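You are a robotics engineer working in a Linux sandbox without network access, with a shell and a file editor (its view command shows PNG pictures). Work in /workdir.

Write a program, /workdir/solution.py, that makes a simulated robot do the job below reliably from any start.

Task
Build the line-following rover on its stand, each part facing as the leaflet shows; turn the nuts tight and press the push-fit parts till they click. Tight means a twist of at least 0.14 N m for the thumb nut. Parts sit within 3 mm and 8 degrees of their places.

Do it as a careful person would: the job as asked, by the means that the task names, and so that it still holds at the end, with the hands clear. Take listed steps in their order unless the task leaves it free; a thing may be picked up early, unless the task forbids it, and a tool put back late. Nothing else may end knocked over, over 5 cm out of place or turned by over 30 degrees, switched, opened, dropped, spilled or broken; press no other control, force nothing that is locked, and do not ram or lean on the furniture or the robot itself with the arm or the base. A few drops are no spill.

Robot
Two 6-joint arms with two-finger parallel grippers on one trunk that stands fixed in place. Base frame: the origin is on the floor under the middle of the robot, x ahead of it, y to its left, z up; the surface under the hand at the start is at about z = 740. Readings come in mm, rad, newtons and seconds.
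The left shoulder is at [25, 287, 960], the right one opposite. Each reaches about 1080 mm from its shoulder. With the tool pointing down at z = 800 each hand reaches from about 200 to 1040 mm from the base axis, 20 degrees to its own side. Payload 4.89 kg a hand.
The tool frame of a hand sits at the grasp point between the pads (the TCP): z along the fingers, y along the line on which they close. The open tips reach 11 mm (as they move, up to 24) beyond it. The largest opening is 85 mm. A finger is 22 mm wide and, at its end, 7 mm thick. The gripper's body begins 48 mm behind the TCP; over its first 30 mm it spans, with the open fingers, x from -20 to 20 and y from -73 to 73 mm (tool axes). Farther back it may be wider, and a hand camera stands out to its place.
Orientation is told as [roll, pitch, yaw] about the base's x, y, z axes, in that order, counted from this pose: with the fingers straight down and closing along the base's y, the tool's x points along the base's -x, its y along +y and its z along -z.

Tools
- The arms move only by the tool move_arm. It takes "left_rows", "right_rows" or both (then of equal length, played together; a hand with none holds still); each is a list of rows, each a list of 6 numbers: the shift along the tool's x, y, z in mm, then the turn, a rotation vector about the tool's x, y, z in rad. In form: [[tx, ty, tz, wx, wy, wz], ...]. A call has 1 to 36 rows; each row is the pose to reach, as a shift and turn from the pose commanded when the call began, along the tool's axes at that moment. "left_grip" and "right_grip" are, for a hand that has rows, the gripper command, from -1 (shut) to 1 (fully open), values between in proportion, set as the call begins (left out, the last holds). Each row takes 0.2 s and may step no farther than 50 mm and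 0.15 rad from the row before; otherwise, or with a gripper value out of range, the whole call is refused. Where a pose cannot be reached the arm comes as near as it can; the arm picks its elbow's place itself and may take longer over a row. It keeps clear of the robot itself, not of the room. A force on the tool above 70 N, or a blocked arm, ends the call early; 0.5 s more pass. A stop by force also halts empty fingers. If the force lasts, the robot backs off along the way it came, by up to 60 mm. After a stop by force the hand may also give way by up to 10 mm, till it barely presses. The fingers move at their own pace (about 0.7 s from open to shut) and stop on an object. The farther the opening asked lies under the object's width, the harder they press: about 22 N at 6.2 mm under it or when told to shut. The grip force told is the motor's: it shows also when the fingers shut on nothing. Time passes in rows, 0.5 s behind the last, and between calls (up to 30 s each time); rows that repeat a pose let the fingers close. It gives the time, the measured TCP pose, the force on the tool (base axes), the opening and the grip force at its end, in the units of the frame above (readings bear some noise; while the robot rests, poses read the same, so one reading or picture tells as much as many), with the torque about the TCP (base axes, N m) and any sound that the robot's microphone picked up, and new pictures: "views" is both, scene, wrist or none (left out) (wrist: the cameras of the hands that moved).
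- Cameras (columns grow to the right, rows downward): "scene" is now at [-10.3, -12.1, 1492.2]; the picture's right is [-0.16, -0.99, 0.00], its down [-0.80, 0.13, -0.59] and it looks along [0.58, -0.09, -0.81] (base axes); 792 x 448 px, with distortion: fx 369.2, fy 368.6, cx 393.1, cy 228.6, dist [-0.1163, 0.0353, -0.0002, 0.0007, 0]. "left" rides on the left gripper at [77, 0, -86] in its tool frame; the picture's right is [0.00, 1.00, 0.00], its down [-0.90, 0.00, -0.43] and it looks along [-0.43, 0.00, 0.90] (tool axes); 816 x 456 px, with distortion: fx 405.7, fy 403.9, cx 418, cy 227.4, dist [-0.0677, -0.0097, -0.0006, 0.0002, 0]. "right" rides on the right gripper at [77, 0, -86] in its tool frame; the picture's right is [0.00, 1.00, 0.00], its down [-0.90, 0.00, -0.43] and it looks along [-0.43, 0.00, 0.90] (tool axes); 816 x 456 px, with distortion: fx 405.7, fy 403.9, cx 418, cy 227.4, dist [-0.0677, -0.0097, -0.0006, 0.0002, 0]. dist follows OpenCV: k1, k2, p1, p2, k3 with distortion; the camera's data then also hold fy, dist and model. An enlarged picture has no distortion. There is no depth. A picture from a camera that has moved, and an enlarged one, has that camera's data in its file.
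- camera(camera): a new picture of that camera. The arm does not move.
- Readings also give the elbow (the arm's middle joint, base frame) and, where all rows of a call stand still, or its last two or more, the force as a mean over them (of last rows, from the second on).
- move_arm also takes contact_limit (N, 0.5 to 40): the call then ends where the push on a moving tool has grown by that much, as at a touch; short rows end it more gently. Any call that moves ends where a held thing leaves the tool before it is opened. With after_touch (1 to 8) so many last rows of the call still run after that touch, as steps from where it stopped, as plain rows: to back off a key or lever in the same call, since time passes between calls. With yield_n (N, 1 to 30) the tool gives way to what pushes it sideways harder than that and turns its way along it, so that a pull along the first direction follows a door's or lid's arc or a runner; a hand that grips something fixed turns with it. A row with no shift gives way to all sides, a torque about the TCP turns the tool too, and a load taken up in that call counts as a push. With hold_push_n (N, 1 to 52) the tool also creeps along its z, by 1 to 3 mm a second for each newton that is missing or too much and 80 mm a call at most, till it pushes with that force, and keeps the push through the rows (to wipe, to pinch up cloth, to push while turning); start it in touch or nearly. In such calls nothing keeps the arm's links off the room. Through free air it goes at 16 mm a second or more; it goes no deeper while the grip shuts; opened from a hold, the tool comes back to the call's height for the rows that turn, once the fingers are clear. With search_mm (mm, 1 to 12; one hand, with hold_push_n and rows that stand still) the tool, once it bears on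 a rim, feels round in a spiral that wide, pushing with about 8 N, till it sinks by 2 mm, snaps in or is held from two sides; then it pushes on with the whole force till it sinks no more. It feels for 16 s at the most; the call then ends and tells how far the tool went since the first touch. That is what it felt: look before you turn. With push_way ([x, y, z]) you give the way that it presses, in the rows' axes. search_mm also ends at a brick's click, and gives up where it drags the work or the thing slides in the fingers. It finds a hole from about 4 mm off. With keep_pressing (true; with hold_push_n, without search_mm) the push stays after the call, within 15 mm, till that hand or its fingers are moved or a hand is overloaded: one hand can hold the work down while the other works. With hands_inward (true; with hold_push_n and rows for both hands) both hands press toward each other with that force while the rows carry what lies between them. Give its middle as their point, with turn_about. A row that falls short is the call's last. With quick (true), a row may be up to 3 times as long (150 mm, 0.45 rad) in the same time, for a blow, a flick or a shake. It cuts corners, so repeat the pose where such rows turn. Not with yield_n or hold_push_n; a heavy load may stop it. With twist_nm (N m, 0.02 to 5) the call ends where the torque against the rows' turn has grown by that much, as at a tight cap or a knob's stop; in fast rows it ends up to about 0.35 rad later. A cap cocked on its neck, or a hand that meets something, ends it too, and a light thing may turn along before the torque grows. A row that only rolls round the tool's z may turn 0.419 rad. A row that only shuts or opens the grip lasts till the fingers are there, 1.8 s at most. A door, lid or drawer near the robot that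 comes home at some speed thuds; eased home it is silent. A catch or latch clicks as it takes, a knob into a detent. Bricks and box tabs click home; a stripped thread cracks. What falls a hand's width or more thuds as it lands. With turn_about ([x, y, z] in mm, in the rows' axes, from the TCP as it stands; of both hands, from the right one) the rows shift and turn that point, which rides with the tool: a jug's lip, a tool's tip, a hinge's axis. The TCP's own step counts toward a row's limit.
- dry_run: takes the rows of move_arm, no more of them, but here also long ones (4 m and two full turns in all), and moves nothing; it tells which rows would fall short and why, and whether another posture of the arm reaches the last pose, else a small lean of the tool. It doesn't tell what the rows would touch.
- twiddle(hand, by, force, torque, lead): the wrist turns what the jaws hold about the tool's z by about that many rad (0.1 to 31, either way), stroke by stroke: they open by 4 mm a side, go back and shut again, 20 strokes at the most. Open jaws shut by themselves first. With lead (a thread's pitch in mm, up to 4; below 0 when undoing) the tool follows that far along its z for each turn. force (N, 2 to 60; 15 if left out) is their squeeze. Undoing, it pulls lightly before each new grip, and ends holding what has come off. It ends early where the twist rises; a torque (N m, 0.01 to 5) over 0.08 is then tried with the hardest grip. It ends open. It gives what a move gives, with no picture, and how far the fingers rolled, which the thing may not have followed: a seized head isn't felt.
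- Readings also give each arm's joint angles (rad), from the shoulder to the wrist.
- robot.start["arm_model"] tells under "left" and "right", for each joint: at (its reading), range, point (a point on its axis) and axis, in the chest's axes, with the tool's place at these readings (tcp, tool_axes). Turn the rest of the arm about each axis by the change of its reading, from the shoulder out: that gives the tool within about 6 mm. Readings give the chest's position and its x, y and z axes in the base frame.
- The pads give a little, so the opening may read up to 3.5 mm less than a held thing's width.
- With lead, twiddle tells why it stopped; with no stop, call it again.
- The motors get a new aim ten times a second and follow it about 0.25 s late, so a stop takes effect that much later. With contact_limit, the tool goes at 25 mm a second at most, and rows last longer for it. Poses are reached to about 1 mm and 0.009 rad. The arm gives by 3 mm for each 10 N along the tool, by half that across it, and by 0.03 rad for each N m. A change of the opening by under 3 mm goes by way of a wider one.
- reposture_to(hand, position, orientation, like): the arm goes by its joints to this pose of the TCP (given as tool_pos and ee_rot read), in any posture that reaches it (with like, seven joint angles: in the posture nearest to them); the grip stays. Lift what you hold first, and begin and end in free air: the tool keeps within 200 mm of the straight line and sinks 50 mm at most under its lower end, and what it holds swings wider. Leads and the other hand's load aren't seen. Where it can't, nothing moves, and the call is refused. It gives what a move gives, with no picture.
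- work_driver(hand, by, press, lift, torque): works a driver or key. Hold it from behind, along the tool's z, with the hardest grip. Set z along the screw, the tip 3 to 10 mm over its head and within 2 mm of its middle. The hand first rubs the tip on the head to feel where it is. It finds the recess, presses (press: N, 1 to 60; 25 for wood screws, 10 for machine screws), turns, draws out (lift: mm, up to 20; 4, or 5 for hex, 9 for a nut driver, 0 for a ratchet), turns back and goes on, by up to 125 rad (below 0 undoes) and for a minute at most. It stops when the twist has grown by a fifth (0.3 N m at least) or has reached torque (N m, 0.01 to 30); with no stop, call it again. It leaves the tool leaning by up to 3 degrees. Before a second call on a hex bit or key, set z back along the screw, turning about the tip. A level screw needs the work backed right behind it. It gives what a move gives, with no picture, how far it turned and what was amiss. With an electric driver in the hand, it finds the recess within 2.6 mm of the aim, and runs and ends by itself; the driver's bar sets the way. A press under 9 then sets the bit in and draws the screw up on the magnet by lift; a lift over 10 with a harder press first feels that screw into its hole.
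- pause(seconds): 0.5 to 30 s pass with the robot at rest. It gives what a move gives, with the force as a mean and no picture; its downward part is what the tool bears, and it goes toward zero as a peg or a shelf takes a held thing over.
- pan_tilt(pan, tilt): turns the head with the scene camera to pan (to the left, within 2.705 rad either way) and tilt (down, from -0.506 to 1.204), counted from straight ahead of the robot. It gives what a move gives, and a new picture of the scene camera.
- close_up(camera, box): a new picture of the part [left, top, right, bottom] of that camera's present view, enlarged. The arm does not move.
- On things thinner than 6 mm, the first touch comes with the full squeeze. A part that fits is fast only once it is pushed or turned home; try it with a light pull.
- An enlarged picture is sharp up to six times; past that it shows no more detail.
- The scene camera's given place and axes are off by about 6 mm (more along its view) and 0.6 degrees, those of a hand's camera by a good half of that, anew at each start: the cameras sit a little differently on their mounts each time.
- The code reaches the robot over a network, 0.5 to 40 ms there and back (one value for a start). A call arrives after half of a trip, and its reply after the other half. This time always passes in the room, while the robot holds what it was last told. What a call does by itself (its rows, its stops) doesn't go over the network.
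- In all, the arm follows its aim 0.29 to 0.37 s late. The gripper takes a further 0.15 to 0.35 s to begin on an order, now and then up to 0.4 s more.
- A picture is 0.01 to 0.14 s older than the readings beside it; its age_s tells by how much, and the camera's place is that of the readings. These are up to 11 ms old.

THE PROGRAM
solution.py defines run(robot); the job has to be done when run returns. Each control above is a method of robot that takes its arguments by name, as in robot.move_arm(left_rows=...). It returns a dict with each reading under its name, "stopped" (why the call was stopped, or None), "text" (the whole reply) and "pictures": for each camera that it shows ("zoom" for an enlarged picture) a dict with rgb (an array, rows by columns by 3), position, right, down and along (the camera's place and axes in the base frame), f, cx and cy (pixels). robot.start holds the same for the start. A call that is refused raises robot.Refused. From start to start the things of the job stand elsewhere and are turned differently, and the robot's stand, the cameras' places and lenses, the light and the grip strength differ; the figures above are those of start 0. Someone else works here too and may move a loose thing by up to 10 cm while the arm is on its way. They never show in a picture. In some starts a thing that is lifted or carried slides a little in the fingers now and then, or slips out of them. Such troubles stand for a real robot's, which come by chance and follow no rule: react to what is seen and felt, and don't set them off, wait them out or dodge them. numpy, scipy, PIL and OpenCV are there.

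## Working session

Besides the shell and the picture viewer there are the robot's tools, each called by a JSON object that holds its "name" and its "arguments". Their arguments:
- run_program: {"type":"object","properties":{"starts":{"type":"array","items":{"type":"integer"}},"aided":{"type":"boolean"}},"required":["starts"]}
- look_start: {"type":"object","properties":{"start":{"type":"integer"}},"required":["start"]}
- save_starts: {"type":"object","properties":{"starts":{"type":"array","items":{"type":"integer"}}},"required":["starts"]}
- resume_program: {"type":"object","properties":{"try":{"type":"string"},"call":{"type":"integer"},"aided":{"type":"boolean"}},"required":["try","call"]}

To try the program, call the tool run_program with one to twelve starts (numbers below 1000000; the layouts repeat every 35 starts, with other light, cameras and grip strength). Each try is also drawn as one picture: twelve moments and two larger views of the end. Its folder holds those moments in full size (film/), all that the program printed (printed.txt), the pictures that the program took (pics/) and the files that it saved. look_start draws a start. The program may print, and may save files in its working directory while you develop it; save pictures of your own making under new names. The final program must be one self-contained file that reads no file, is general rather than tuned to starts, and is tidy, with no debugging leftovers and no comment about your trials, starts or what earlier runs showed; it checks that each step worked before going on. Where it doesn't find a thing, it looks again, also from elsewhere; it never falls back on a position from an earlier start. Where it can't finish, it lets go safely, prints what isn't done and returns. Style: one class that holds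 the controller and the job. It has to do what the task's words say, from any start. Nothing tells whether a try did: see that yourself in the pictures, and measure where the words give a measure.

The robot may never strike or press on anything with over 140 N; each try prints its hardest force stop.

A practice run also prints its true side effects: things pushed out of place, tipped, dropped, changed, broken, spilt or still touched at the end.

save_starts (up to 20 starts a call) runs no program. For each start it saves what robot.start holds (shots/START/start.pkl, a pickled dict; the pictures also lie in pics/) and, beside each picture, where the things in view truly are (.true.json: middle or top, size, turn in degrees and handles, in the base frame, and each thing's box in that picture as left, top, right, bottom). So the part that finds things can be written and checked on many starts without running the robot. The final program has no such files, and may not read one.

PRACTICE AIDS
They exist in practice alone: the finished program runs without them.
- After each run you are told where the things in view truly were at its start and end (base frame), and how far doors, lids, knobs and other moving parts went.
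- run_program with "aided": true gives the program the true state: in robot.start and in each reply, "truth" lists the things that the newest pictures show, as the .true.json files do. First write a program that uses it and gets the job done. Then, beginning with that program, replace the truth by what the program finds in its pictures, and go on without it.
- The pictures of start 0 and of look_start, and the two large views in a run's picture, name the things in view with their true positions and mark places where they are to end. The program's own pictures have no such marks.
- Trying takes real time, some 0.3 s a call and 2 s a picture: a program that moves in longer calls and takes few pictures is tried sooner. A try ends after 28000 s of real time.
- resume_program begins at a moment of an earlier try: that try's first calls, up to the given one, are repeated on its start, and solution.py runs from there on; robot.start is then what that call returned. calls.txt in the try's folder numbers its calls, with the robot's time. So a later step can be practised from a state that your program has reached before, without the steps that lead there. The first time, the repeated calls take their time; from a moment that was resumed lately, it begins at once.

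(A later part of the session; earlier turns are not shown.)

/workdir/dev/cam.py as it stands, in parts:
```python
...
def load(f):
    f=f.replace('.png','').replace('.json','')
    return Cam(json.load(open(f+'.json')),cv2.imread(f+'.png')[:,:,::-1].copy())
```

{"name": "run_program", "arguments": {"starts": [70,71,72,74,75,76,77,78,79,81]}}

```text
start 70: the program ran to its end; ended at 2330 s after 975 calls; force stops 0; side effects: none; picture: runs/032_start70/film.png
truly, at the start (base frame, mm): long spacer middle [439.0, 47.0, 755.0], turned -31.0 degrees; long spacer middle [716.0, 307.0, 755.0], turned 11.0 degrees; long spacer middle [451.0, 333.0, 763.0], turned 57.0 degrees; long spacer middle [437.0, 86.0, 755.0], turned 141.0 degrees; top deck middle [841.0, 284.0, 755.0], turned -81.0 degrees; gear motor middle [400.0, 141.0, 750.0], turned -52.0 degrees; rover wheel middle [590.0, 145.0, 776.0], turned -174.0 degrees; line sensor middle [436.0, 295.0, 758.0], turned -158.0 degrees; gear motor middle [495.0, -305.0, 759.0], turned -179.0 degrees; rover wheel middle [590.0, -165.0, 776.0], turned -175.0 degrees; line sensor middle [397.0, -91.0, 750.0], turned -79.0 degrees; battery cell middle [644.0, 245.0, 757.0], turned 152.0 degrees; battery cell middle [426.0, 0.0, 749.0], turned -65.0 degrees; thumb nut middle [669.0, -149.0, 746.0], turned -95.0 degrees; thumb nut middle [555.0, -357.0, 754.0], turned 36.0 degrees; thumb nut middle [677.0, -315.0, 746.0], turned -126.0 degrees
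truly, at the end (base frame, mm): long spacer middle [533.0, 34.0, 787.0], turned 67.0 degrees; long spacer middle [609.0, 38.0, 787.0], turned 73.0 degrees; long spacer middle [608.0, -59.0, 787.0], turned -47.0 degrees; long spacer middle [532.0, -54.0, 787.0], turned 111.0 degrees; top deck middle [570.0, -11.0, 810.0], turned -91.0 degrees; gear motor middle [653.0, 32.0, 783.0], turned -91.0 degrees; rover wheel middle [665.0, 58.0, 783.0], turned 179.0 degrees; line sensor middle [502.0, -35.0, 782.0], turned 89.0 degrees; gear motor middle [652.0, -54.0, 783.0], turned -90.0 degrees; rover wheel middle [664.0, -81.0, 783.0], turned 0.0 degrees; line sensor middle [503.0, 17.0, 782.0], turned -91.0 degrees; battery cell middle [578.0, -27.0, 784.0], turned -91.0 degrees; battery cell middle [579.0, 7.0, 783.0], turned -91.0 degrees; thumb nut middle [533.0, 34.0, 812.0], turned 110.0 degrees; thumb nut middle [608.0, -60.0, 812.0], turned -141.0 degrees; thumb nut middle [609.0, 38.0, 812.0], turned 135.0 degrees
The rover is built.
real 2342 s; {'FAILED': 3, 'HUNT': 2, 'LOST': 2, 'RELAY': 3, 'PROD': 4}

start 71: the program ran to its end; ended at 2180 s after 939 calls; force stops 0; side effects: none; picture: runs/032_start71/film.png
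truly, at the start (base frame, mm): long spacer middle [809.0, 314.0, 755.0], turned 93.0 degrees; long spacer middle [644.0, 191.0, 763.0], turned -118.0 degrees; long spacer middle [777.0, 108.0, 755.0], turned -159.0 degrees; long spacer middle [497.0, 353.0, 755.0], turned 89.0 degrees; top deck middle [933.0, 189.0, 757.0], turned 129.0 degrees; gear motor middle [857.0, 328.0, 751.0], turned 39.0 degrees; rover wheel middle [690.0, 145.0, 776.0], turned -177.0 degrees; line sensor middle [730.0, 364.0, 758.0], turned -85.0 degrees; gear motor middle [795.0, -133.0, 751.0], turned -37.0 degrees; rover wheel middle [690.0, -165.0, 776.0], turned -174.0 degrees; line sensor middle [789.0, -190.0, 750.0], turned -10.0 degrees; battery cell middle [666.0, 335.0, 757.0], turned 156.0 degrees; battery cell middle [529.0, 300.0, 757.0], turned 103.0 degrees; thumb nut middle [502.0, -300.0, 746.0], turned 64.0 degrees; thumb nut middle [543.0, -246.0, 754.0], turned -30.0 degrees; thumb nut middle [654.0, -442.0, 746.0], turned 54.0 degrees
truly, at the end (base frame, mm): long spacer middle [709.0, 39.0, 787.0], turned 138.0 degrees; long spacer middle [633.0, 35.0, 787.0], turned -104.0 degrees; long spacer middle [631.0, -53.0, 787.0], turned -169.0 degrees; long spacer middle [707.0, -60.0, 787.0], turned -47.0 degrees; top deck middle [670.0, -9.0, 810.0], turned -91.0 degrees; gear motor middle [753.0, 32.0, 783.0], turned -92.0 degrees; rover wheel middle [766.0, 58.0, 783.0], turned 177.0 degrees; line sensor middle [602.0, -34.0, 782.0], turned -91.0 degrees; gear motor middle [752.0, -54.0, 783.0], turned -91.0 degrees; rover wheel middle [763.0, -81.0, 783.0], turned -1.0 degrees; line sensor middle [603.0, 18.0, 782.0], turned -91.0 degrees; battery cell middle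 [679.0, 7.0, 783.0], turned -91.0 degrees; battery cell middle [678.0, -27.0, 784.0], turned -91.0 degrees; thumb nut middle [632.0, -53.0, 812.0], turned -83.0 degrees; thumb nut middle [633.0, 35.0, 812.0], turned 178.0 degrees; thumb nut middle [709.0, 39.0, 812.0], turned 120.0 degrees
The rover is built.
real 2330 s; {'PROD': 4}

start 72: the program ran to its end; ended at 2368 s after 985 calls; force stops 0; side effects: none; picture: runs/032_start72/film.png
truly, at the start (base frame, mm): long spacer middle [401.0, 312.0, 755.0], turned -101.0 degrees; long spacer middle [427.0, 35.0, 755.0], turned 45.0 degrees; long spacer middle [453.0, 83.0, 755.0], turned -135.0 degrees; long spacer middle [396.0, 251.0, 755.0], turned -36.0 degrees; top deck middle [838.0, 353.0, 755.0], turned 51.0 degrees; gear motor middle [529.0, 215.0, 759.0], turned -169.0 degrees; rover wheel middle [590.0, 245.0, 776.0], turned -175.0 degrees; line sensor middle [559.0, 404.0, 758.0], turned 78.0 degrees; gear motor middle [528.0, -10.0, 752.0], turned -97.0 degrees; rover wheel middle [590.0, -65.0, 776.0], turned -175.0 degrees; line sensor middle [409.0, -165.0, 747.0], turned -115.0 degrees; battery cell middle [427.0, 181.0, 749.0], turned -115.0 degrees; battery cell middle [460.0, 481.0, 754.0], turned -176.0 degrees; thumb nut middle [683.0, -170.0, 746.0], turned 21.0 degrees; thumb nut middle [539.0, -250.0, 754.0], turned -31.0 degrees; thumb nut middle [476.0, -138.0, 754.0], turned 6.0 degrees
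truly, at the end (base frame, mm): long spacer middle [607.0, 41.0, 787.0], turned -108.0 degrees; long spacer middle [533.0, 135.0, 787.0], turned -36.0 degrees; top deck middle [570.0, 90.0, 810.0], turned -91.0 degrees; gear motor middle [653.0, 132.0, 783.0], turned -91.0 degrees; rover wheel middle [665.0, 158.0, 783.0], turned 178.0 degrees; line sensor middle [503.0, 117.0, 782.0], turned 89.0 degrees; gear motor middle [652.0, 46.0, 783.0], turned -91.0 degrees; rover wheel middle [663.0, 19.0, 783.0], turned 178.0 degrees; line sensor middle [502.0, 65.0, 782.0], turned 89.0 degrees; battery cell middle [578.0, 107.0, 784.0], turned -91.0 degrees; battery cell middle [578.0, 73.0, 784.0], turned -91.0 degrees; thumb nut middle [532.0, 47.0, 812.0], turned -102.0 degrees; thumb nut middle [609.0, 139.0, 812.0], turned 65.0 degrees; thumb nut middle [533.0, 135.0, 812.0], turned 51.0 degrees; thumb nut middle [607.0, 41.0, 812.0], turned 3.0 degrees; control module middle [590.0, 89.0, 816.0], turned -91.0 degrees
The rover is built.
real 2354 s; {'RELAY': 4, 'PROD': 5}

start 74: the program ran to its end; ended at 2287 s after 998 calls; force stops 0; side effects: none; picture: runs/032_start74/film.png
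truly, at the start (base frame, mm): long spacer middle [490.0, 364.0, 755.0], turned -20.0 degrees; long spacer middle [488.0, 168.0, 755.0], turned -24.0 degrees; long spacer middle [899.0, 146.0, 755.0], turned 98.0 degrees; long spacer middle [625.0, 421.0, 755.0], turned 23.0 degrees; top deck middle [837.0, 369.0, 748.0], turned 135.0 degrees; gear motor middle [534.0, 377.0, 759.0], turned 9.0 degrees; rover wheel middle [688.0, 194.0, 776.0], turned -178.0 degrees; line sensor middle [742.0, 132.0, 747.0], turned -63.0 degrees; gear motor middle [642.0, -62.0, 756.0], turned 135.0 degrees; rover wheel middle [690.0, -115.0, 776.0], turned -175.0 degrees; line sensor middle [707.0, -285.0, 758.0], turned 111.0 degrees; battery cell middle [526.0, 256.0, 757.0], turned -18.0 degrees; battery cell middle [587.0, 431.0, 754.0], turned 9.0 degrees; thumb nut middle [644.0, -167.0, 754.0], turned 58.0 degrees; thumb nut middle [601.0, -422.0, 746.0], turned 148.0 degrees; thumb nut middle [782.0, -51.0, 746.0], turned 104.0 degrees
truly, at the end (base frame, mm): long spacer middle [707.0, -9.0, 787.0], turned -73.0 degrees; long spacer middle [633.0, 84.0, 787.0], turned 31.0 degrees; long spacer middle [631.0, -3.0, 787.0], turned 78.0 degrees; long spacer middle [708.0, 89.0, 787.0], turned -72.0 degrees; top deck middle [670.0, 41.0, 810.0], turned -91.0 degrees; gear motor middle [753.0, 82.0, 783.0], turned -91.0 degrees; rover wheel middle [765.0, 109.0, 783.0], turned 178.0 degrees; line sensor middle [602.0, 67.0, 782.0], turned -90.0 degrees; gear motor middle [751.0, -4.0, 783.0], turned -91.0 degrees; rover wheel middle [763.0, -30.0, 783.0], turned 179.0 degrees; line sensor middle [602.0, 15.0, 782.0], turned 89.0 degrees; battery cell middle [678.0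, 57.0, 784.0], turned -91.0 degrees; battery cell middle [678.0, 23.0, 783.0], turned -90.0 degrees; thumb nut middle [631.0, -3.0, 812.0], turned -73.0 degrees; thumb nut middle [707.0, -9.0, 812.0], turned -43.0 degrees; thumb nut middle [633.0, 85.0, 812.0], turned -156.0 degrees
The rover is built.
real 2347 s; {'FAILED': 1, 'HUNT': 1, 'RELAY': 5, 'PROD': 6}

start 75: the program ran to its end; ended at 2198 s after 917 calls; force stops 0; side effects: none; picture: runs/032_start75/film.png
truly, at the start (base frame, mm): long spacer middle [692.0, 173.0, 755.0], turned 80.0 degrees; long spacer middle [490.0, 198.0, 763.0], turned -45.0 degrees; long spacer middle [400.0, 225.0, 755.0], turned 74.0 degrees; long spacer middle [682.0, 325.0, 755.0], turned 160.0 degrees; top deck middle [791.0, 106.0, 758.0], turned 177.0 degrees; gear motor middle [629.0, 41.0, 756.0], turned 122.0 degrees; rover wheel middle [590.0, 95.0, 776.0], turned -175.0 degrees; line sensor middle [411.0, 131.0, 750.0], turned 129.0 degrees; gear motor middle [660.0, -403.0, 756.0], turned 130.0 degrees; rover wheel middle [590.0, -215.0, 776.0], turned -178.0 degrees; line sensor middle [692.0, -272.0, 750.0], turned -134.0 degrees; battery cell middle [434.0, -43.0, 749.0], turned 157.0 degrees; battery cell middle [697.0, 211.0, 749.0], turned -52.0 degrees; thumb nut middle [440.0, -304.0, 754.0], turned 10.0 degrees; thumb nut middle [523.0, -147.0, 746.0], turned 173.0 degrees; thumb nut middle [619.0, -157.0, 746.0], turned -62.0 degrees
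truly, at the end (base frame, mm): long spacer middle [532.0, -103.0, 787.0], turned -112.0 degrees; long spacer middle [533.0, -15.0, 787.0], turned -174.0 degrees; long spacer middle [609.0, -12.0, 787.0], turned 136.0 degrees; long spacer middle [607.0, -109.0, 787.0], turned -88.0 degrees; top deck middle [570.0, -59.0, 810.0], turned -91.0 degrees; gear motor middle [653.0, -18.0, 783.0], turned -91.0 degrees; rover wheel middle [665.0, 8.0, 783.0], turned 179.0 degrees; line sensor middle [503.0, -33.0, 782.0], turned 89.0 degrees; gear motor middle [652.0, -104.0, 783.0], turned -91.0 degrees; rover wheel middle [663.0, -131.0, 783.0], turned 0.0 degrees; line sensor middle [502.0, -85.0, 782.0], turned -91.0 degrees; battery cell middle [578.0, -43.0, 784.0], turned -91.0 degrees; battery cell middle [578.0, -77.0, 783.0], turned -91.0 degrees; thumb nut middle [607.0, -109.0, 812.0], turned -79.0 degrees; thumb nut middle [533.0, -15.0, 812.0], turned -4.0 degrees; thumb nut middle [532.0, -103.0, 812.0], turned 90.0 degrees
The rover is built.
real 2303 s; {'FAILED': 1, 'HUNT': 1, 'LOST': 1, 'PROD': 4}

start 76: the program ran to its end; ended at 2332 s after 995 calls; force stops 0; side effects: none; picture: runs/032_start76/film.png
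truly, at the start (base frame, mm): long spacer middle [582.0, 40.0, 755.0], turned -30.0 degrees; long spacer middle [724.0, 80.0, 755.0], turned -56.0 degrees; long spacer middle [410.0, 250.0, 746.0], turned 89.0 degrees; long spacer middle [843.0, 217.0, 755.0], turned -78.0 degrees; top deck middle [727.0, 163.0, 760.0], turned -172.0 degrees; gear motor middle [441.0, 158.0, 759.0], turned -18.0 degrees; rover wheel middle [590.0, 95.0, 776.0], turned -177.0 degrees; line sensor middle [784.0, 268.0, 750.0], turned -43.0 degrees; gear motor middle [425.0, -145.0, 755.0], turned 58.0 degrees; rover wheel middle [575.0, -209.0, 776.0], turned -176.0 degrees; line sensor middle [510.0, -458.0, 747.0], turned -55.0 degrees; battery cell middle [509.0, 298.0, 757.0], turned 58.0 degrees; battery cell middle [447.0, 69.0, 757.0], turned 15.0 degrees; thumb nut middle [671.0, -356.0, 746.0], turned 93.0 degrees; thumb nut middle [528.0, -319.0, 754.0], turned -132.0 degrees; thumb nut middle [729.0, -451.0, 746.0], turned -44.0 degrees
truly, at the end (base frame, mm): long spacer middle [533.0, -16.0, 787.0], turned 74.0 degrees; long spacer middle [532.0, -104.0, 787.0], turned 102.0 degrees; long spacer middle [607.0, -110.0, 787.0], turned 178.0 degrees; long spacer middle [608.0, -12.0, 787.0], turned -9.0 degrees; top deck middle [570.0, -60.0, 810.0], turned -91.0 degrees; gear motor middle [652.0, -18.0, 783.0], turned -90.0 degrees; rover wheel middle [664.0, 9.0, 783.0], turned 180.0 degrees; line sensor middle [502.0, -34.0, 782.0], turned -91.0 degrees; gear motor middle [651.0, -104.0, 783.0], turned -91.0 degrees; rover wheel middle [663.0, -130.0, 783.0], turned 0.0 degrees; line sensor middle [502.0, -86.0, 782.0], turned -90.0 degrees; battery cell middle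 [578.0, -77.0, 783.0], turned -90.0 degrees; battery cell middle [578.0, -43.0, 784.0], turned -91.0 degrees; thumb nut middle [531.0, -104.0, 812.0], turned -27.0 degrees; thumb nut middle [532.0, -16.0, 812.0], turned -90.0 degrees; thumb nut middle [608.0, -11.0, 812.0], turned 28.0 degrees
The rover is built.
real 2506 s; {'RELAY': 3, 'PROD': 4}

start 77: the program ran to its end; ended at 2345 s after 1004 calls; force stops 0; side effects: none; picture: runs/032_start77/film.png
truly, at the start (base frame, mm): long spacer middle [649.0, 334.0, 763.0], turned 45.0 degrees; long spacer middle [620.0, 116.0, 763.0], turned 102.0 degrees; long spacer middle [620.0, 81.0, 755.0], turned -139.0 degrees; long spacer middle [856.0, 57.0, 755.0], turned -42.0 degrees; top deck middle [884.0, 196.0, 759.0], turned 163.0 degrees; gear motor middle [528.0, 19.0, 751.0], turned -121.0 degrees; rover wheel middle [690.0, 145.0, 776.0], turned -176.0 degrees; line sensor middle [507.0, 173.0, 747.0], turned 78.0 degrees; gear motor middle [816.0, -208.0, 751.0], turned -113.0 degrees; rover wheel middle [690.0, -165.0, 776.0], turned -172.0 degrees; line sensor middle [580.0, -267.0, 758.0], turned -165.0 degrees; battery cell middle [482.0, 374.0, 749.0], turned -39.0 degrees; battery cell middle [832.0, 335.0, 749.0], turned -97.0 degrees; thumb nut middle [488.0, -275.0, 746.0], turned -135.0 degrees; thumb nut middle [649.0, -448.0, 746.0], turned 76.0 degrees; thumb nut middle [827.0, -109.0, 746.0], turned 101.0 degrees
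truly, at the end (base frame, mm): long spacer middle [708.0, -59.0, 787.0], turned 13.0 degrees; long spacer middle [632.0, -53.0, 787.0], turned -50.0 degrees; long spacer middle [632.0, 34.0, 787.0], turned -18.0 degrees; long spacer middle [708.0, 39.0, 787.0], turned -68.0 degrees; top deck middle [670.0, -10.0, 810.0], turned -90.0 degrees; gear motor middle [752.0, 33.0, 783.0], turned -90.0 degrees; rover wheel middle [764.0, 59.0, 783.0], turned 180.0 degrees; line sensor middle [602.0, 17.0, 782.0], turned 90.0 degrees; gear motor middle [752.0, -53.0, 783.0], turned -91.0 degrees; rover wheel middle [764.0, -80.0, 783.0], turned 179.0 degrees; line sensor middle [602.0, -35.0, 782.0], turned 89.0 degrees; battery cell middle [678.0, -27.0, 783.0], turned -90.0 degrees; battery cell middle [678.0, 7.0, 783.0], turned -90.0 degrees; thumb nut middle [708.0, 39.0, 812.0], turned -127.0 degrees; thumb nut middle [708.0, -59.0, 812.0], turned 76.0 degrees; thumb nut middle [632.0, -53.0, 812.0], turned 2.0 degrees
The rover is built.
real 2386 s; {'FAILED': 2, 'HUNT': 2, 'LOST': 2, 'RELAY': 2, 'PROD': 5}

start 78: the program ran to its end; ended at 2366 s after 1025 calls; force stops 0; side effects: none; picture: runs/032_start78/film.png
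truly, at the start (base frame, mm): long spacer middle [692.0, -121.0, 755.0], turned -25.0 degrees; long spacer middle [886.0, 220.0, 755.0], turned -98.0 degrees; long spacer middle [654.0, 164.0, 755.0], turned -30.0 degrees; long spacer middle [878.0, 184.0, 755.0], turned -19.0 degrees; top deck middle [787.0, 152.0, 760.0], turned 178.0 degrees; gear motor middle [426.0, 292.0, 759.0], turned 32.0 degrees; rover wheel middle [582.0, 142.0, 776.0], turned -174.0 degrees; line sensor middle [511.0, 340.0, 758.0], turned -133.0 degrees; gear motor middle [560.0, -318.0, 759.0], turned -45.0 degrees; rover wheel middle [566.0, -160.0, 776.0], turned -177.0 degrees; line sensor middle [520.0, -223.0, 758.0], turned -25.0 degrees; battery cell middle [643.0, 310.0, 754.0], turned -106.0 degrees; battery cell middle [440.0, 76.0, 754.0], turned -155.0 degrees; thumb nut middle [435.0, -60.0, 746.0], turned -152.0 degrees; thumb nut middle [643.0, -107.0, 746.0], turned -24.0 degrees; thumb nut middle [751.0, -171.0, 746.0], turned -154.0 degrees
truly, at the end (base frame, mm): long spacer middle [531.0, -54.0, 787.0], turned -16.0 degrees; long spacer middle [607.0, -60.0, 787.0], turned -111.0 degrees; long spacer middle [532.0, 33.0, 787.0], turned -5.0 degrees; long spacer middle [608.0, 39.0, 787.0], turned 81.0 degrees; top deck middle [569.0, -10.0, 810.0], turned -90.0 degrees; gear motor middle [651.0, 32.0, 783.0], turned -90.0 degrees; rover wheel middle [663.0, 59.0, 783.0], turned 2.0 degrees; line sensor middle [501.0, -37.0, 782.0], turned -90.0 degrees; gear motor middle [651.0, -54.0, 783.0], turned -90.0 degrees; rover wheel middle [663.0, -80.0, 783.0], turned 0.0 degrees; line sensor middle [501.0, 15.0, 782.0], turned 90.0 degrees; battery cell middle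 [577.0, -28.0, 783.0], turned -90.0 degrees; battery cell middle [577.0, 6.0, 784.0], turned -90.0 degrees; thumb nut middle [531.0, 33.0, 812.0], turned -69.0 degrees; thumb nut middle [531.0, -55.0, 812.0], turned 97.0 degrees; thumb nut middle [607.0, 38.0, 812.0], turned -167.0 degrees
The rover is built.
real 2418 s; {'FAILED': 1, 'HUNT': 1, 'RELAY': 1, 'PROD': 4}

start 79: the program ran to its end; ended at 2271 s after 907 calls; force stops 0; side effects: none; picture: runs/032_start79/film.png
truly, at the start (base frame, mm): long spacer middle [762.0, 44.0, 755.0], turned 129.0 degrees; long spacer middle [487.0, 435.0, 763.0], turned 65.0 degrees; long spacer middle [480.0, 377.0, 763.0], turned 165.0 degrees; long spacer middle [873.0, 312.0, 755.0], turned 42.0 degrees; top deck middle [778.0, 287.0, 760.0], turned -12.0 degrees; gear motor middle [537.0, 448.0, 759.0], turned 140.0 degrees; rover wheel middle [640.0, 245.0, 776.0], turned -177.0 degrees; line sensor middle [435.0, 263.0, 750.0], turned 176.0 degrees; gear motor middle [480.0, 44.0, 751.0], turned -61.0 degrees; rover wheel middle [640.0, -65.0, 776.0], turned -174.0 degrees; line sensor middle [504.0, -123.0, 758.0], turned 86.0 degrees; battery cell middle [747.0, 402.0, 749.0], turned 162.0 degrees; battery cell middle [544.0, 173.0, 749.0], turned 90.0 degrees; thumb nut middle [605.0, -145.0, 754.0], turned 150.0 degrees; thumb nut middle [596.0, -190.0, 754.0], turned 75.0 degrees; thumb nut middle [658.0, -351.0, 746.0], turned -71.0 degrees
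truly, at the end (base frame, mm): long spacer middle [583.0, 134.0, 787.0], turned -157.0 degrees; long spacer middle [657.0, 40.0, 787.0], turned 158.0 degrees; long spacer middle [582.0, 47.0, 787.0], turned -56.0 degrees; long spacer middle [659.0, 138.0, 787.0], turned 106.0 degrees; top deck middle [621.0, 89.0, 810.0], turned -91.0 degrees; gear motor middle [703.0, 131.0, 783.0], turned -91.0 degrees; rover wheel middle [716.0, 157.0, 783.0], turned 178.0 degrees; line sensor middle [553.0, 117.0, 782.0], turned 89.0 degrees; gear motor middle [702.0, 45.0, 783.0], turned -91.0 degrees; rover wheel middle [713.0, 18.0, 783.0], turned 179.0 degrees; line sensor middle [552.0, 65.0, 782.0], turned 89.0 degrees; battery cell middle [628.0, 72.0, 784.0], turned -91.0 degrees; battery cell middle [629.0, 106.0, 784.0], turned 89.0 degrees; thumb nut middle [583.0, 134.0, 812.0], turned 178.0 degrees; thumb nut middle [582.0, 46.0, 812.0], turned -93.0 degrees; thumb nut middle [657.0, 40.0, 812.0], turned -105.0 degrees
The rover is built.
real 2540 s; {'FAILED': 1, 'HUNT': 1, 'PROD': 4}

start 81: the program ran to its end; ended at 2124 s after 898 calls; force stops 0; side effects: none; picture: runs/032_start81/film.png
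truly, at the start (base frame, mm): long spacer middle [794.0, 106.0, 763.0], turned -28.0 degrees; long spacer middle [795.0, 269.0, 763.0], turned 158.0 degrees; long spacer middle [566.0, 355.0, 755.0], turned 65.0 degrees; long spacer middle [675.0, 190.0, 763.0], turned 47.0 degrees; top deck middle [945.0, 321.0, 754.0], turned -109.0 degrees; gear motor middle [709.0, 392.0, 751.0], turned 174.0 degrees; rover wheel middle [755.0, 142.0, 776.0], turned -171.0 degrees; line sensor middle [734.0, 195.0, 758.0], turned 90.0 degrees; gear motor middle [559.0, -163.0, 755.0], turned 20.0 degrees; rover wheel middle [744.0, -174.0, 776.0], turned 178.0 degrees; line sensor middle [533.0, -307.0, 750.0], turned -69.0 degrees; battery cell middle [719.0, 109.0, 757.0], turned -91.0 degrees; battery cell middle [713.0, 253.0, 757.0], turned -149.0 degrees; thumb nut middle [583.0, 2.0, 746.0], turned 157.0 degrees; thumb nut middle [587.0, -44.0, 746.0], turned 101.0 degrees; thumb nut middle [594.0, -377.0, 754.0], turned 2.0 degrees
truly, at the end (base frame, mm): long spacer middle [683.0, 34.0, 787.0], turned 157.0 degrees; long spacer middle [759.0, 38.0, 787.0], turned -160.0 degrees; long spacer middle [757.0, -59.0, 787.0], turned 162.0 degrees; long spacer middle [682.0, -54.0, 787.0], turned -71.0 degrees; top deck middle [721.0, -10.0, 810.0], turned -91.0 degrees; gear motor middle [803.0, 32.0, 783.0], turned -91.0 degrees; rover wheel middle [815.0, 59.0, 783.0], turned 179.0 degrees; line sensor middle [653.0, 17.0, 782.0], turned 89.0 degrees; gear motor middle [802.0, -54.0, 783.0], turned -91.0 degrees; rover wheel middle [813.0, -80.0, 783.0], turned 0.0 degrees; line sensor middle [652.0, -35.0, 782.0], turned -90.0 degrees; battery cell middle [729.0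, 7.0, 784.0], turned -91.0 degrees; battery cell middle [728.0, -27.0, 783.0], turned -90.0 degrees; thumb nut middle [683.0, 35.0, 812.0], turned 143.0 degrees; thumb nut middle [682.0, -53.0, 812.0], turned -26.0 degrees; thumb nut middle [759.0, 39.0, 812.0], turned 75.0 degrees
The rover is built.
real 2195 s; {'PROD': 4}
```

```bash
cd /workdir; cp -r src tmp/src_run032; ls runs/032_start70/film runs/032_start70 | head -40; ls runs/032_start70/pics | tail -4; python - <<'E'
import cv2,glob
for f in sorted(glob.glob('/workdir/runs/032_start70/film/*'))[-3:]: print(f,cv2.imread(f).shape)
print(cv2.imread('/workdir/runs/032_start70/film.png').shape)
E
```

```text
runs/032_start70:
calls.txt
film
film.png
log.pkl
pics
printed.txt
solution.py
states.json
trace.txt

runs/032_start70/film:
00_0s.png
01_43s.png
02_93s.png
03_204s.png
04_319s.png
05_496s.png
06_685s.png
07_898s.png
08_1111s.png
09_1475s.png
10_1913s.png
11_2330s.png
977_zoom.json
977_zoom.png
989_zoom.json
989_zoom.png
/workdir/runs/032_start70/film/09_1475s.png (400, 640, 3)
/workdir/runs/032_start70/film/10_1913s.png (400, 640, 3)
/workdir/runs/032_start70/film/11_2330s.png (400, 640, 3)
(1000, 1280, 3)
```

View /workdir/runs/032_start70/film.png

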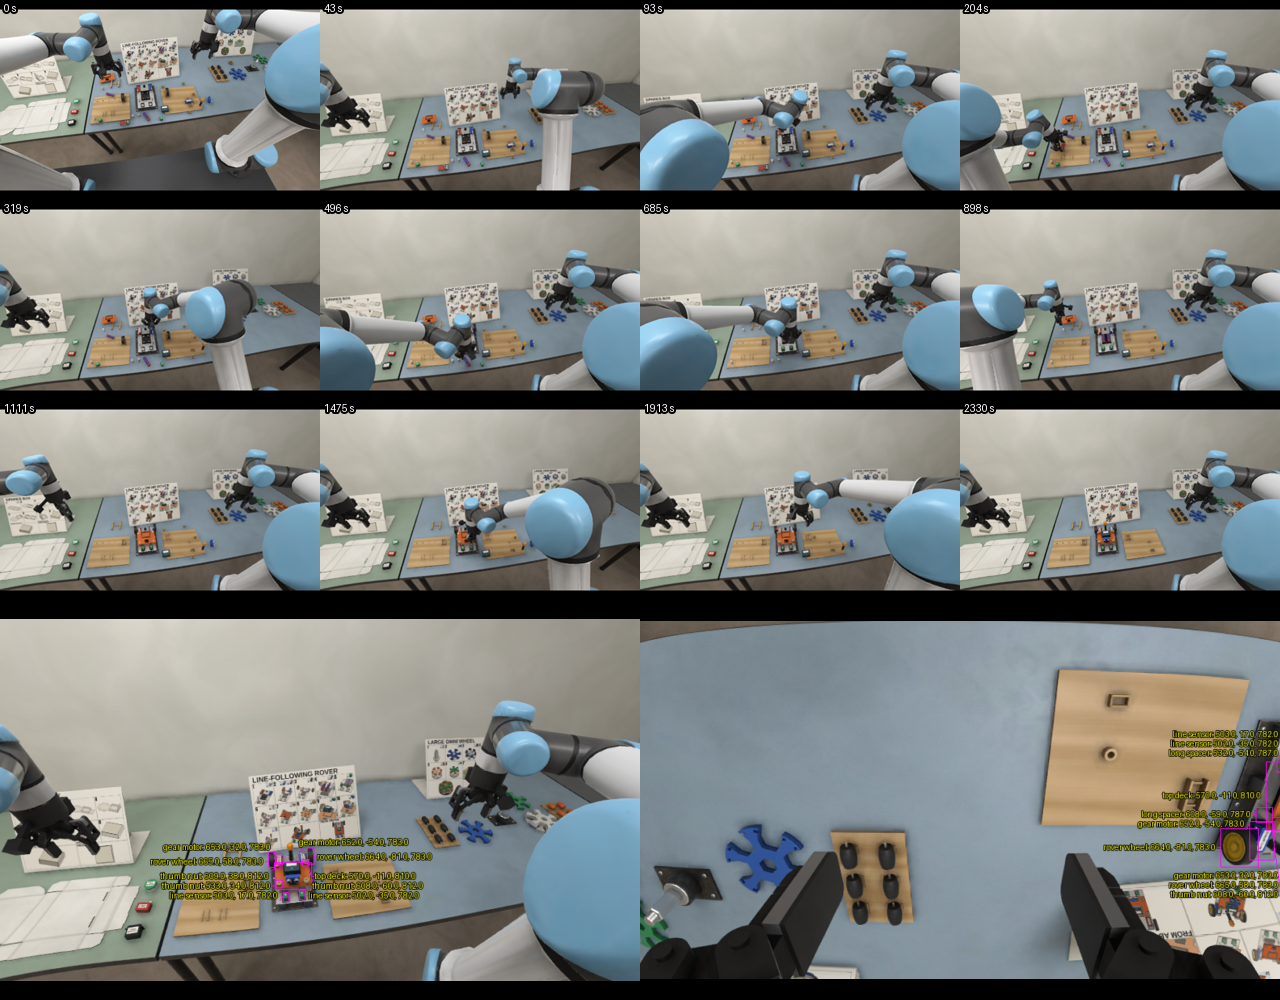

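```bash
cd /workdir && export OMP_NUM_THREADS=1; cat > tmp/r11.py <<'E'
import cv2,glob,pickle,sys,numpy as np
rows=[]
for d in sorted(glob.glob(f'/workdir/runs/{sys.argv[1]}_*')):
    L=pickle.load(open(d+'/log.pkl','rb'))['log']; ims=[]
    for name in ('controller','sonar','mast'):
        e=[e for e in L for n in e.get('notes',[]) if n[0]=='seated' and n[1]==name][-1]
        im=cv2.imdecode(e['pic']['rgb'],1)[:,:,::-1]; ims.append(cv2.resize(im[:,130:686],(190,156),interpolation=cv2.INTER_AREA))
    f=cv2.imread(sorted(glob.glob(d+'/film/*'))[-1]); ims.append(cv2.resize(f[150:330,160:430],(234,156),interpolation=cv2.INTER_AREA))
    r=np.hstack(ims).copy(); cv2.putText(r,d.split('start')[-1],(3,16),0,0.6,(0,255,255),2); rows.append(r)
rows+=[rows[0]*0]*(len(rows)%2)
cv2.imwrite('/workdir/tmp/m.png',np.vstack([np.hstack(rows[i:i+2]) for i in range(0,len(rows),2)]))
E
python tmp/r11.py 032; for d in runs/032_*; do echo $d; grep -E "seated|SEATED" $d/trace.txt | tail -3 | cut -c1-120 | sed 's/.*view//' | tr '\n' ' ' | sed 's/base \[[^]]*\]*//g' | cut -c1-260; echo; done; grep -h "thud\|pop\|crack" runs/032_*/trace.txt | cut -c1-200
```

```text
runs/032_start70
 194 [ 0.13  0.04  0.13 -0.01 -0.92 -0.15] share 0.73 owed 0  share 0.61 owed 0  share 0.75 owed 0 

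runs/032_start71
 169 [ 0.13  0.    0.1   0.06 -0.69  0.1 ] share 0.69 owed 0  share 0.56 owed 0  share 0.72 owed 0 

runs/032_start72
 183 [ 0.12  0.01  0.13 -0.07 -0.46  0.06] share 0.62 owed 0  share 0.58 owed 0  share 0.73 owed 0 

runs/032_start74
 196 [-0.    0.33  0.15  0.24  0.13 -0.05] share 0.52 owed 0  share 0.59 owed 0  share 0.72 owed 0 

runs/032_start75
 177 [ 0.11  0.02  0.13  0.18 -0.87 -0.05] share 0.64 owed 0  share 0.59 owed 0  share 0.74 owed 0 

runs/032_start76
 179 [ 0.16 -0.04  0.14 -0.29 -1.06 -0.26] share 0.64 owed 0  share 0.59 owed 0  share 0.71 owed 0 

runs/032_start77
 194 [ 0.12 -0.02  0.13 -0.07 -0.83  0.02] share 0.66 owed 0  share 0.59 owed 0  share 0.71 owed 0 

runs/032_start78
 183 [ 0.13  0.07  0.11  0.17 -0.62 -0.12] share 0.66 owed 0  share 0.6 owed 0  share 0.75 owed 0 

runs/032_start79
 180 [ 0.15 -0.11  0.11 -0.43 -0.38  0.13] share 0.63 owed 0  share 0.62 owed 0  share 0.66 owed 0 

runs/032_start81
 169 [ 0.12  0.08  0.12  0.38 -0.63  0.15] share 0.64 owed 0  share 0.59 owed 0  share 0.67 owed 0 
```

View /workdir/tmp/m.png

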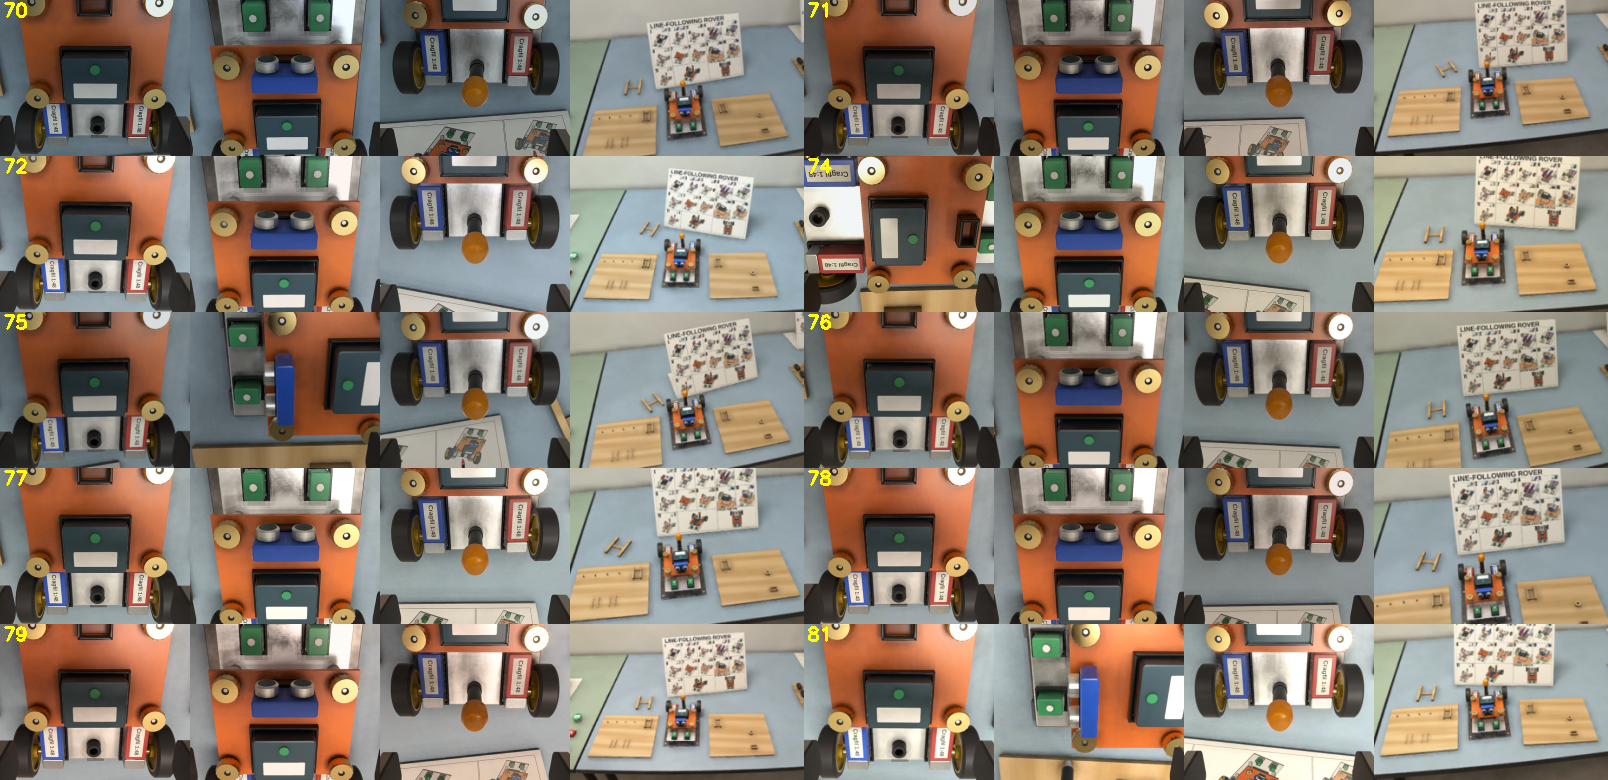

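```bash
cd /workdir && for d in runs/032_*; do echo "## $d $(head -1 $d/trace.txt | sed 's/.*missing/missing/; s/np.float64//g')"; grep -E "FAILED|LOST|HUNT|RELAY|NOT SEATED|SHOVE|IN THE WAY|locate .* False|NO LOOK" $d/trace.txt | grep -v "TRAVEL FAILED" | sed 's/np.float64//g; s/ z\[[^]]*\] x\[[^]]*\]//g; s/array//g' | cut -c1-130; done
```

```text
## runs/032_start70 missing {} weak []
[ 331s c76]  RELAY  left w 55.6 open 68.6 cost 0.9 take z [ 0. -0. -1.] goal [545.  274.2 779.4] spare 122
[ 340s c82]  TAKE FAILED w 69.1 False view 32
[ 357s c87]  RELAY  left w 55.6 open 68.6 cost 0.9 take z [-0.26 -0.01 -0.96] goal [545.  278.8 778.8] spare 169
[ 385s c103]  RELAY  left w 55.6 open 68.6 cost 1.9 take z [-0.01  0.71 -0.71] goal [473.  177.6 779.5] spare 78
[1891s c793]  LOST thumb nut [ 576.4 -233.4  792.2]
[1906s c805]  HUNT thumb nut [ 576.42 -233.41  792.18] missing 0 [('[ 562.5 -316.2  754.1]', (0.71), '')]
[1927s c824]  LOST thumb nut [ 591.6 -152.8  792.3]
[1944s c836]  HUNT thumb nut [ 591.55 -152.84  792.29] missing 0 [('[ 583.4 -212.   754.3]', (0.72), '')]
## runs/032_start71 missing {} weak []
## runs/032_start72 missing {} weak []
[ 549s c183]  IN THE WAY [('mast', ([689., -23., 780.]))]
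[ 549s c183]  IN THE WAY [('mast', ([689., -23., 780.]))]
[ 558s c188]  RELAY  left w 22 open 35 cost 0.0 take z [ 0. -0. -1.] goal [785.2 127.1 828.2] spare 151
[ 779s c354]  RELAY  left w 22 open 35 cost 0.8 take z [ 0.24  0.1  -0.96] goal [514.7 -62.4 784.3] spare 93
[ 813s c375]  RELAY  right w 22 open 35 cost 0.3 take z [-0.01 -0.   -1.  ] goal [ 550.7 -153.2  782.2] spare 266
[ 837s c392]  RELAY  right w 22 open 35 cost 1.4 take z [-0.01  0.7  -0.71] goal [493.4 -69.2 782.7] spare 61
## runs/032_start74 missing {} weak []
[ 470s c125]  IN THE WAY [('line sensor', ([741., 132., 748.]))]
[ 478s c130]  RELAY  left w 22 open 35 cost 0.3 take z [ 0.12 -0.22 -0.97] goal [638.7 306.1 781.3] spare 241
[ 500s c142]  TAKE FAILED w 35.2 False view 44
[ 515s c147]  IN THE WAY [('line sensor', ([742., 132., 748.]))]
[ 527s c154]  locate line sensor False [739.7 112.8 756.4] moved [21.3   1.28] views [47, 48, 49] share -0.45 
[ 561s c166]  HUNT line sensor [741.53 132.12 747.63] missing 0 [('[833.7 137.1 747.5]', (0.84), '')]
[ 754s c315]  RELAY  left w 21 open 34 cost 0.8 take z [-0.   -0.02 -1.  ] goal [620.4 198.  780.6] spare 104
[ 776s c332]  RELAY  left w 22 open 35 cost 0.3 take z [-0.01  0.   -1.  ] goal [ 608.4 -119.6  782.1] spare 295
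[ 799s c351]  RELAY  right w 22 open 35 cost 1.1 take z [-0.01  0.7  -0.71] goal [ 626.4 -189.7  781.2] spare 59
[1262s c702]  RELAY  right w 21 open 34 cost 0.0 take z [-0.11  0.46 -0.88] goal [ 605.9 -122.1  779.6] spare 136
## runs/032_start75 missing {} weak [('spacer', (0.35))]
[ 877s c413]  LOST spacer [521.7  31.5 799.9]
[ 893s c425]  HUNT spacer [521.69  31.53 799.93] missing 0 [('[516.7  72.1 762.5]', (0.72), '')]
## runs/032_start76 missing {} weak []
[ 779s c322]  RELAY  right w 22 open 35 cost 1.4 take z [-0.41  0.57 -0.71] goal [487.4 110.6 782.7] spare 233
[1087s c555]  RELAY  left w 12 open 25 cost 0.0 take z [-0.02  0.   -1.  ] goal [508.9  98.4 777.5] spare 70
[1116s c576]  RELAY  left w 12 open 25 cost 1.2 take z [-0.72 -0.   -0.7 ] goal [524.5 200.4 783.4] spare 178
## runs/032_start77 missing {} weak []
[ 577s c178]  IN THE WAY [('mast', ([766., -99., 781.]))]
[ 577s c178]  IN THE WAY [('mast', ([766., -99., 781.]))]
[ 585s c183]  RELAY  right w 22 open 35 cost 0.0 take z [ 0. -0. -1.] goal [ 686.6 -273.1  835.9] spare 145
[ 723s c285]  LOST cell [571.7 191.2 796.8]
[ 744s c298]  HUNT cell [571.66 191.19 796.76] missing 0 [('[536.5 259.8 756.4]', (0.82), '')]
[ 798s c345]  RELAY  right w 22 open 35 cost 1.4 take z [ 0.63 -0.33 -0.7 ] goal [644.8 193.5 782.4] spare 37
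[ 839s c376]  LOST line sensor [619.1 101.1 796.8]
[ 859s c390]  HUNT line sensor [619.07 101.09 796.75] missing 0 [('[636.  181.7 758.2]', (0.66), '')]
## runs/032_start78 missing {} weak []
[ 736s c334]  TAKE FAILED w 28.6 False view 73
[ 750s c342]  locate line sensor False [508.6 356.9 774.2] moved [23.42  2.91] views [74, 75, 76] share -0.66 
[ 771s c355]  HUNT line sensor [510.34 339.78 758.33] missing 0 [('[555.8 265.5 758.6]', (0.62), '')]
[1484s c745]  RELAY  right w 21 open 34 cost 0.0 take z [ 0.05  0.25 -0.97] goal [ 498.6 -168.6  782. ] spare 244
## runs/032_start79 missing {} weak [('controller', (0.29))]
[ 433s c109]  TAKE FAILED w 35.0 False view 37
[ 447s c116]  locate blue motor False [465.3  46.5 772.4] moved [26.3   2.78] views [38, 39, 40] share -0.57 
[ 470s c129]  HUNT blue motor [480.14  44.1  750.84] missing 0 [('[473.3 138.1 751. ]', (0.69), '')]
## runs/032_start81 missing {} weak [('thumb nut', (0.34))]
```

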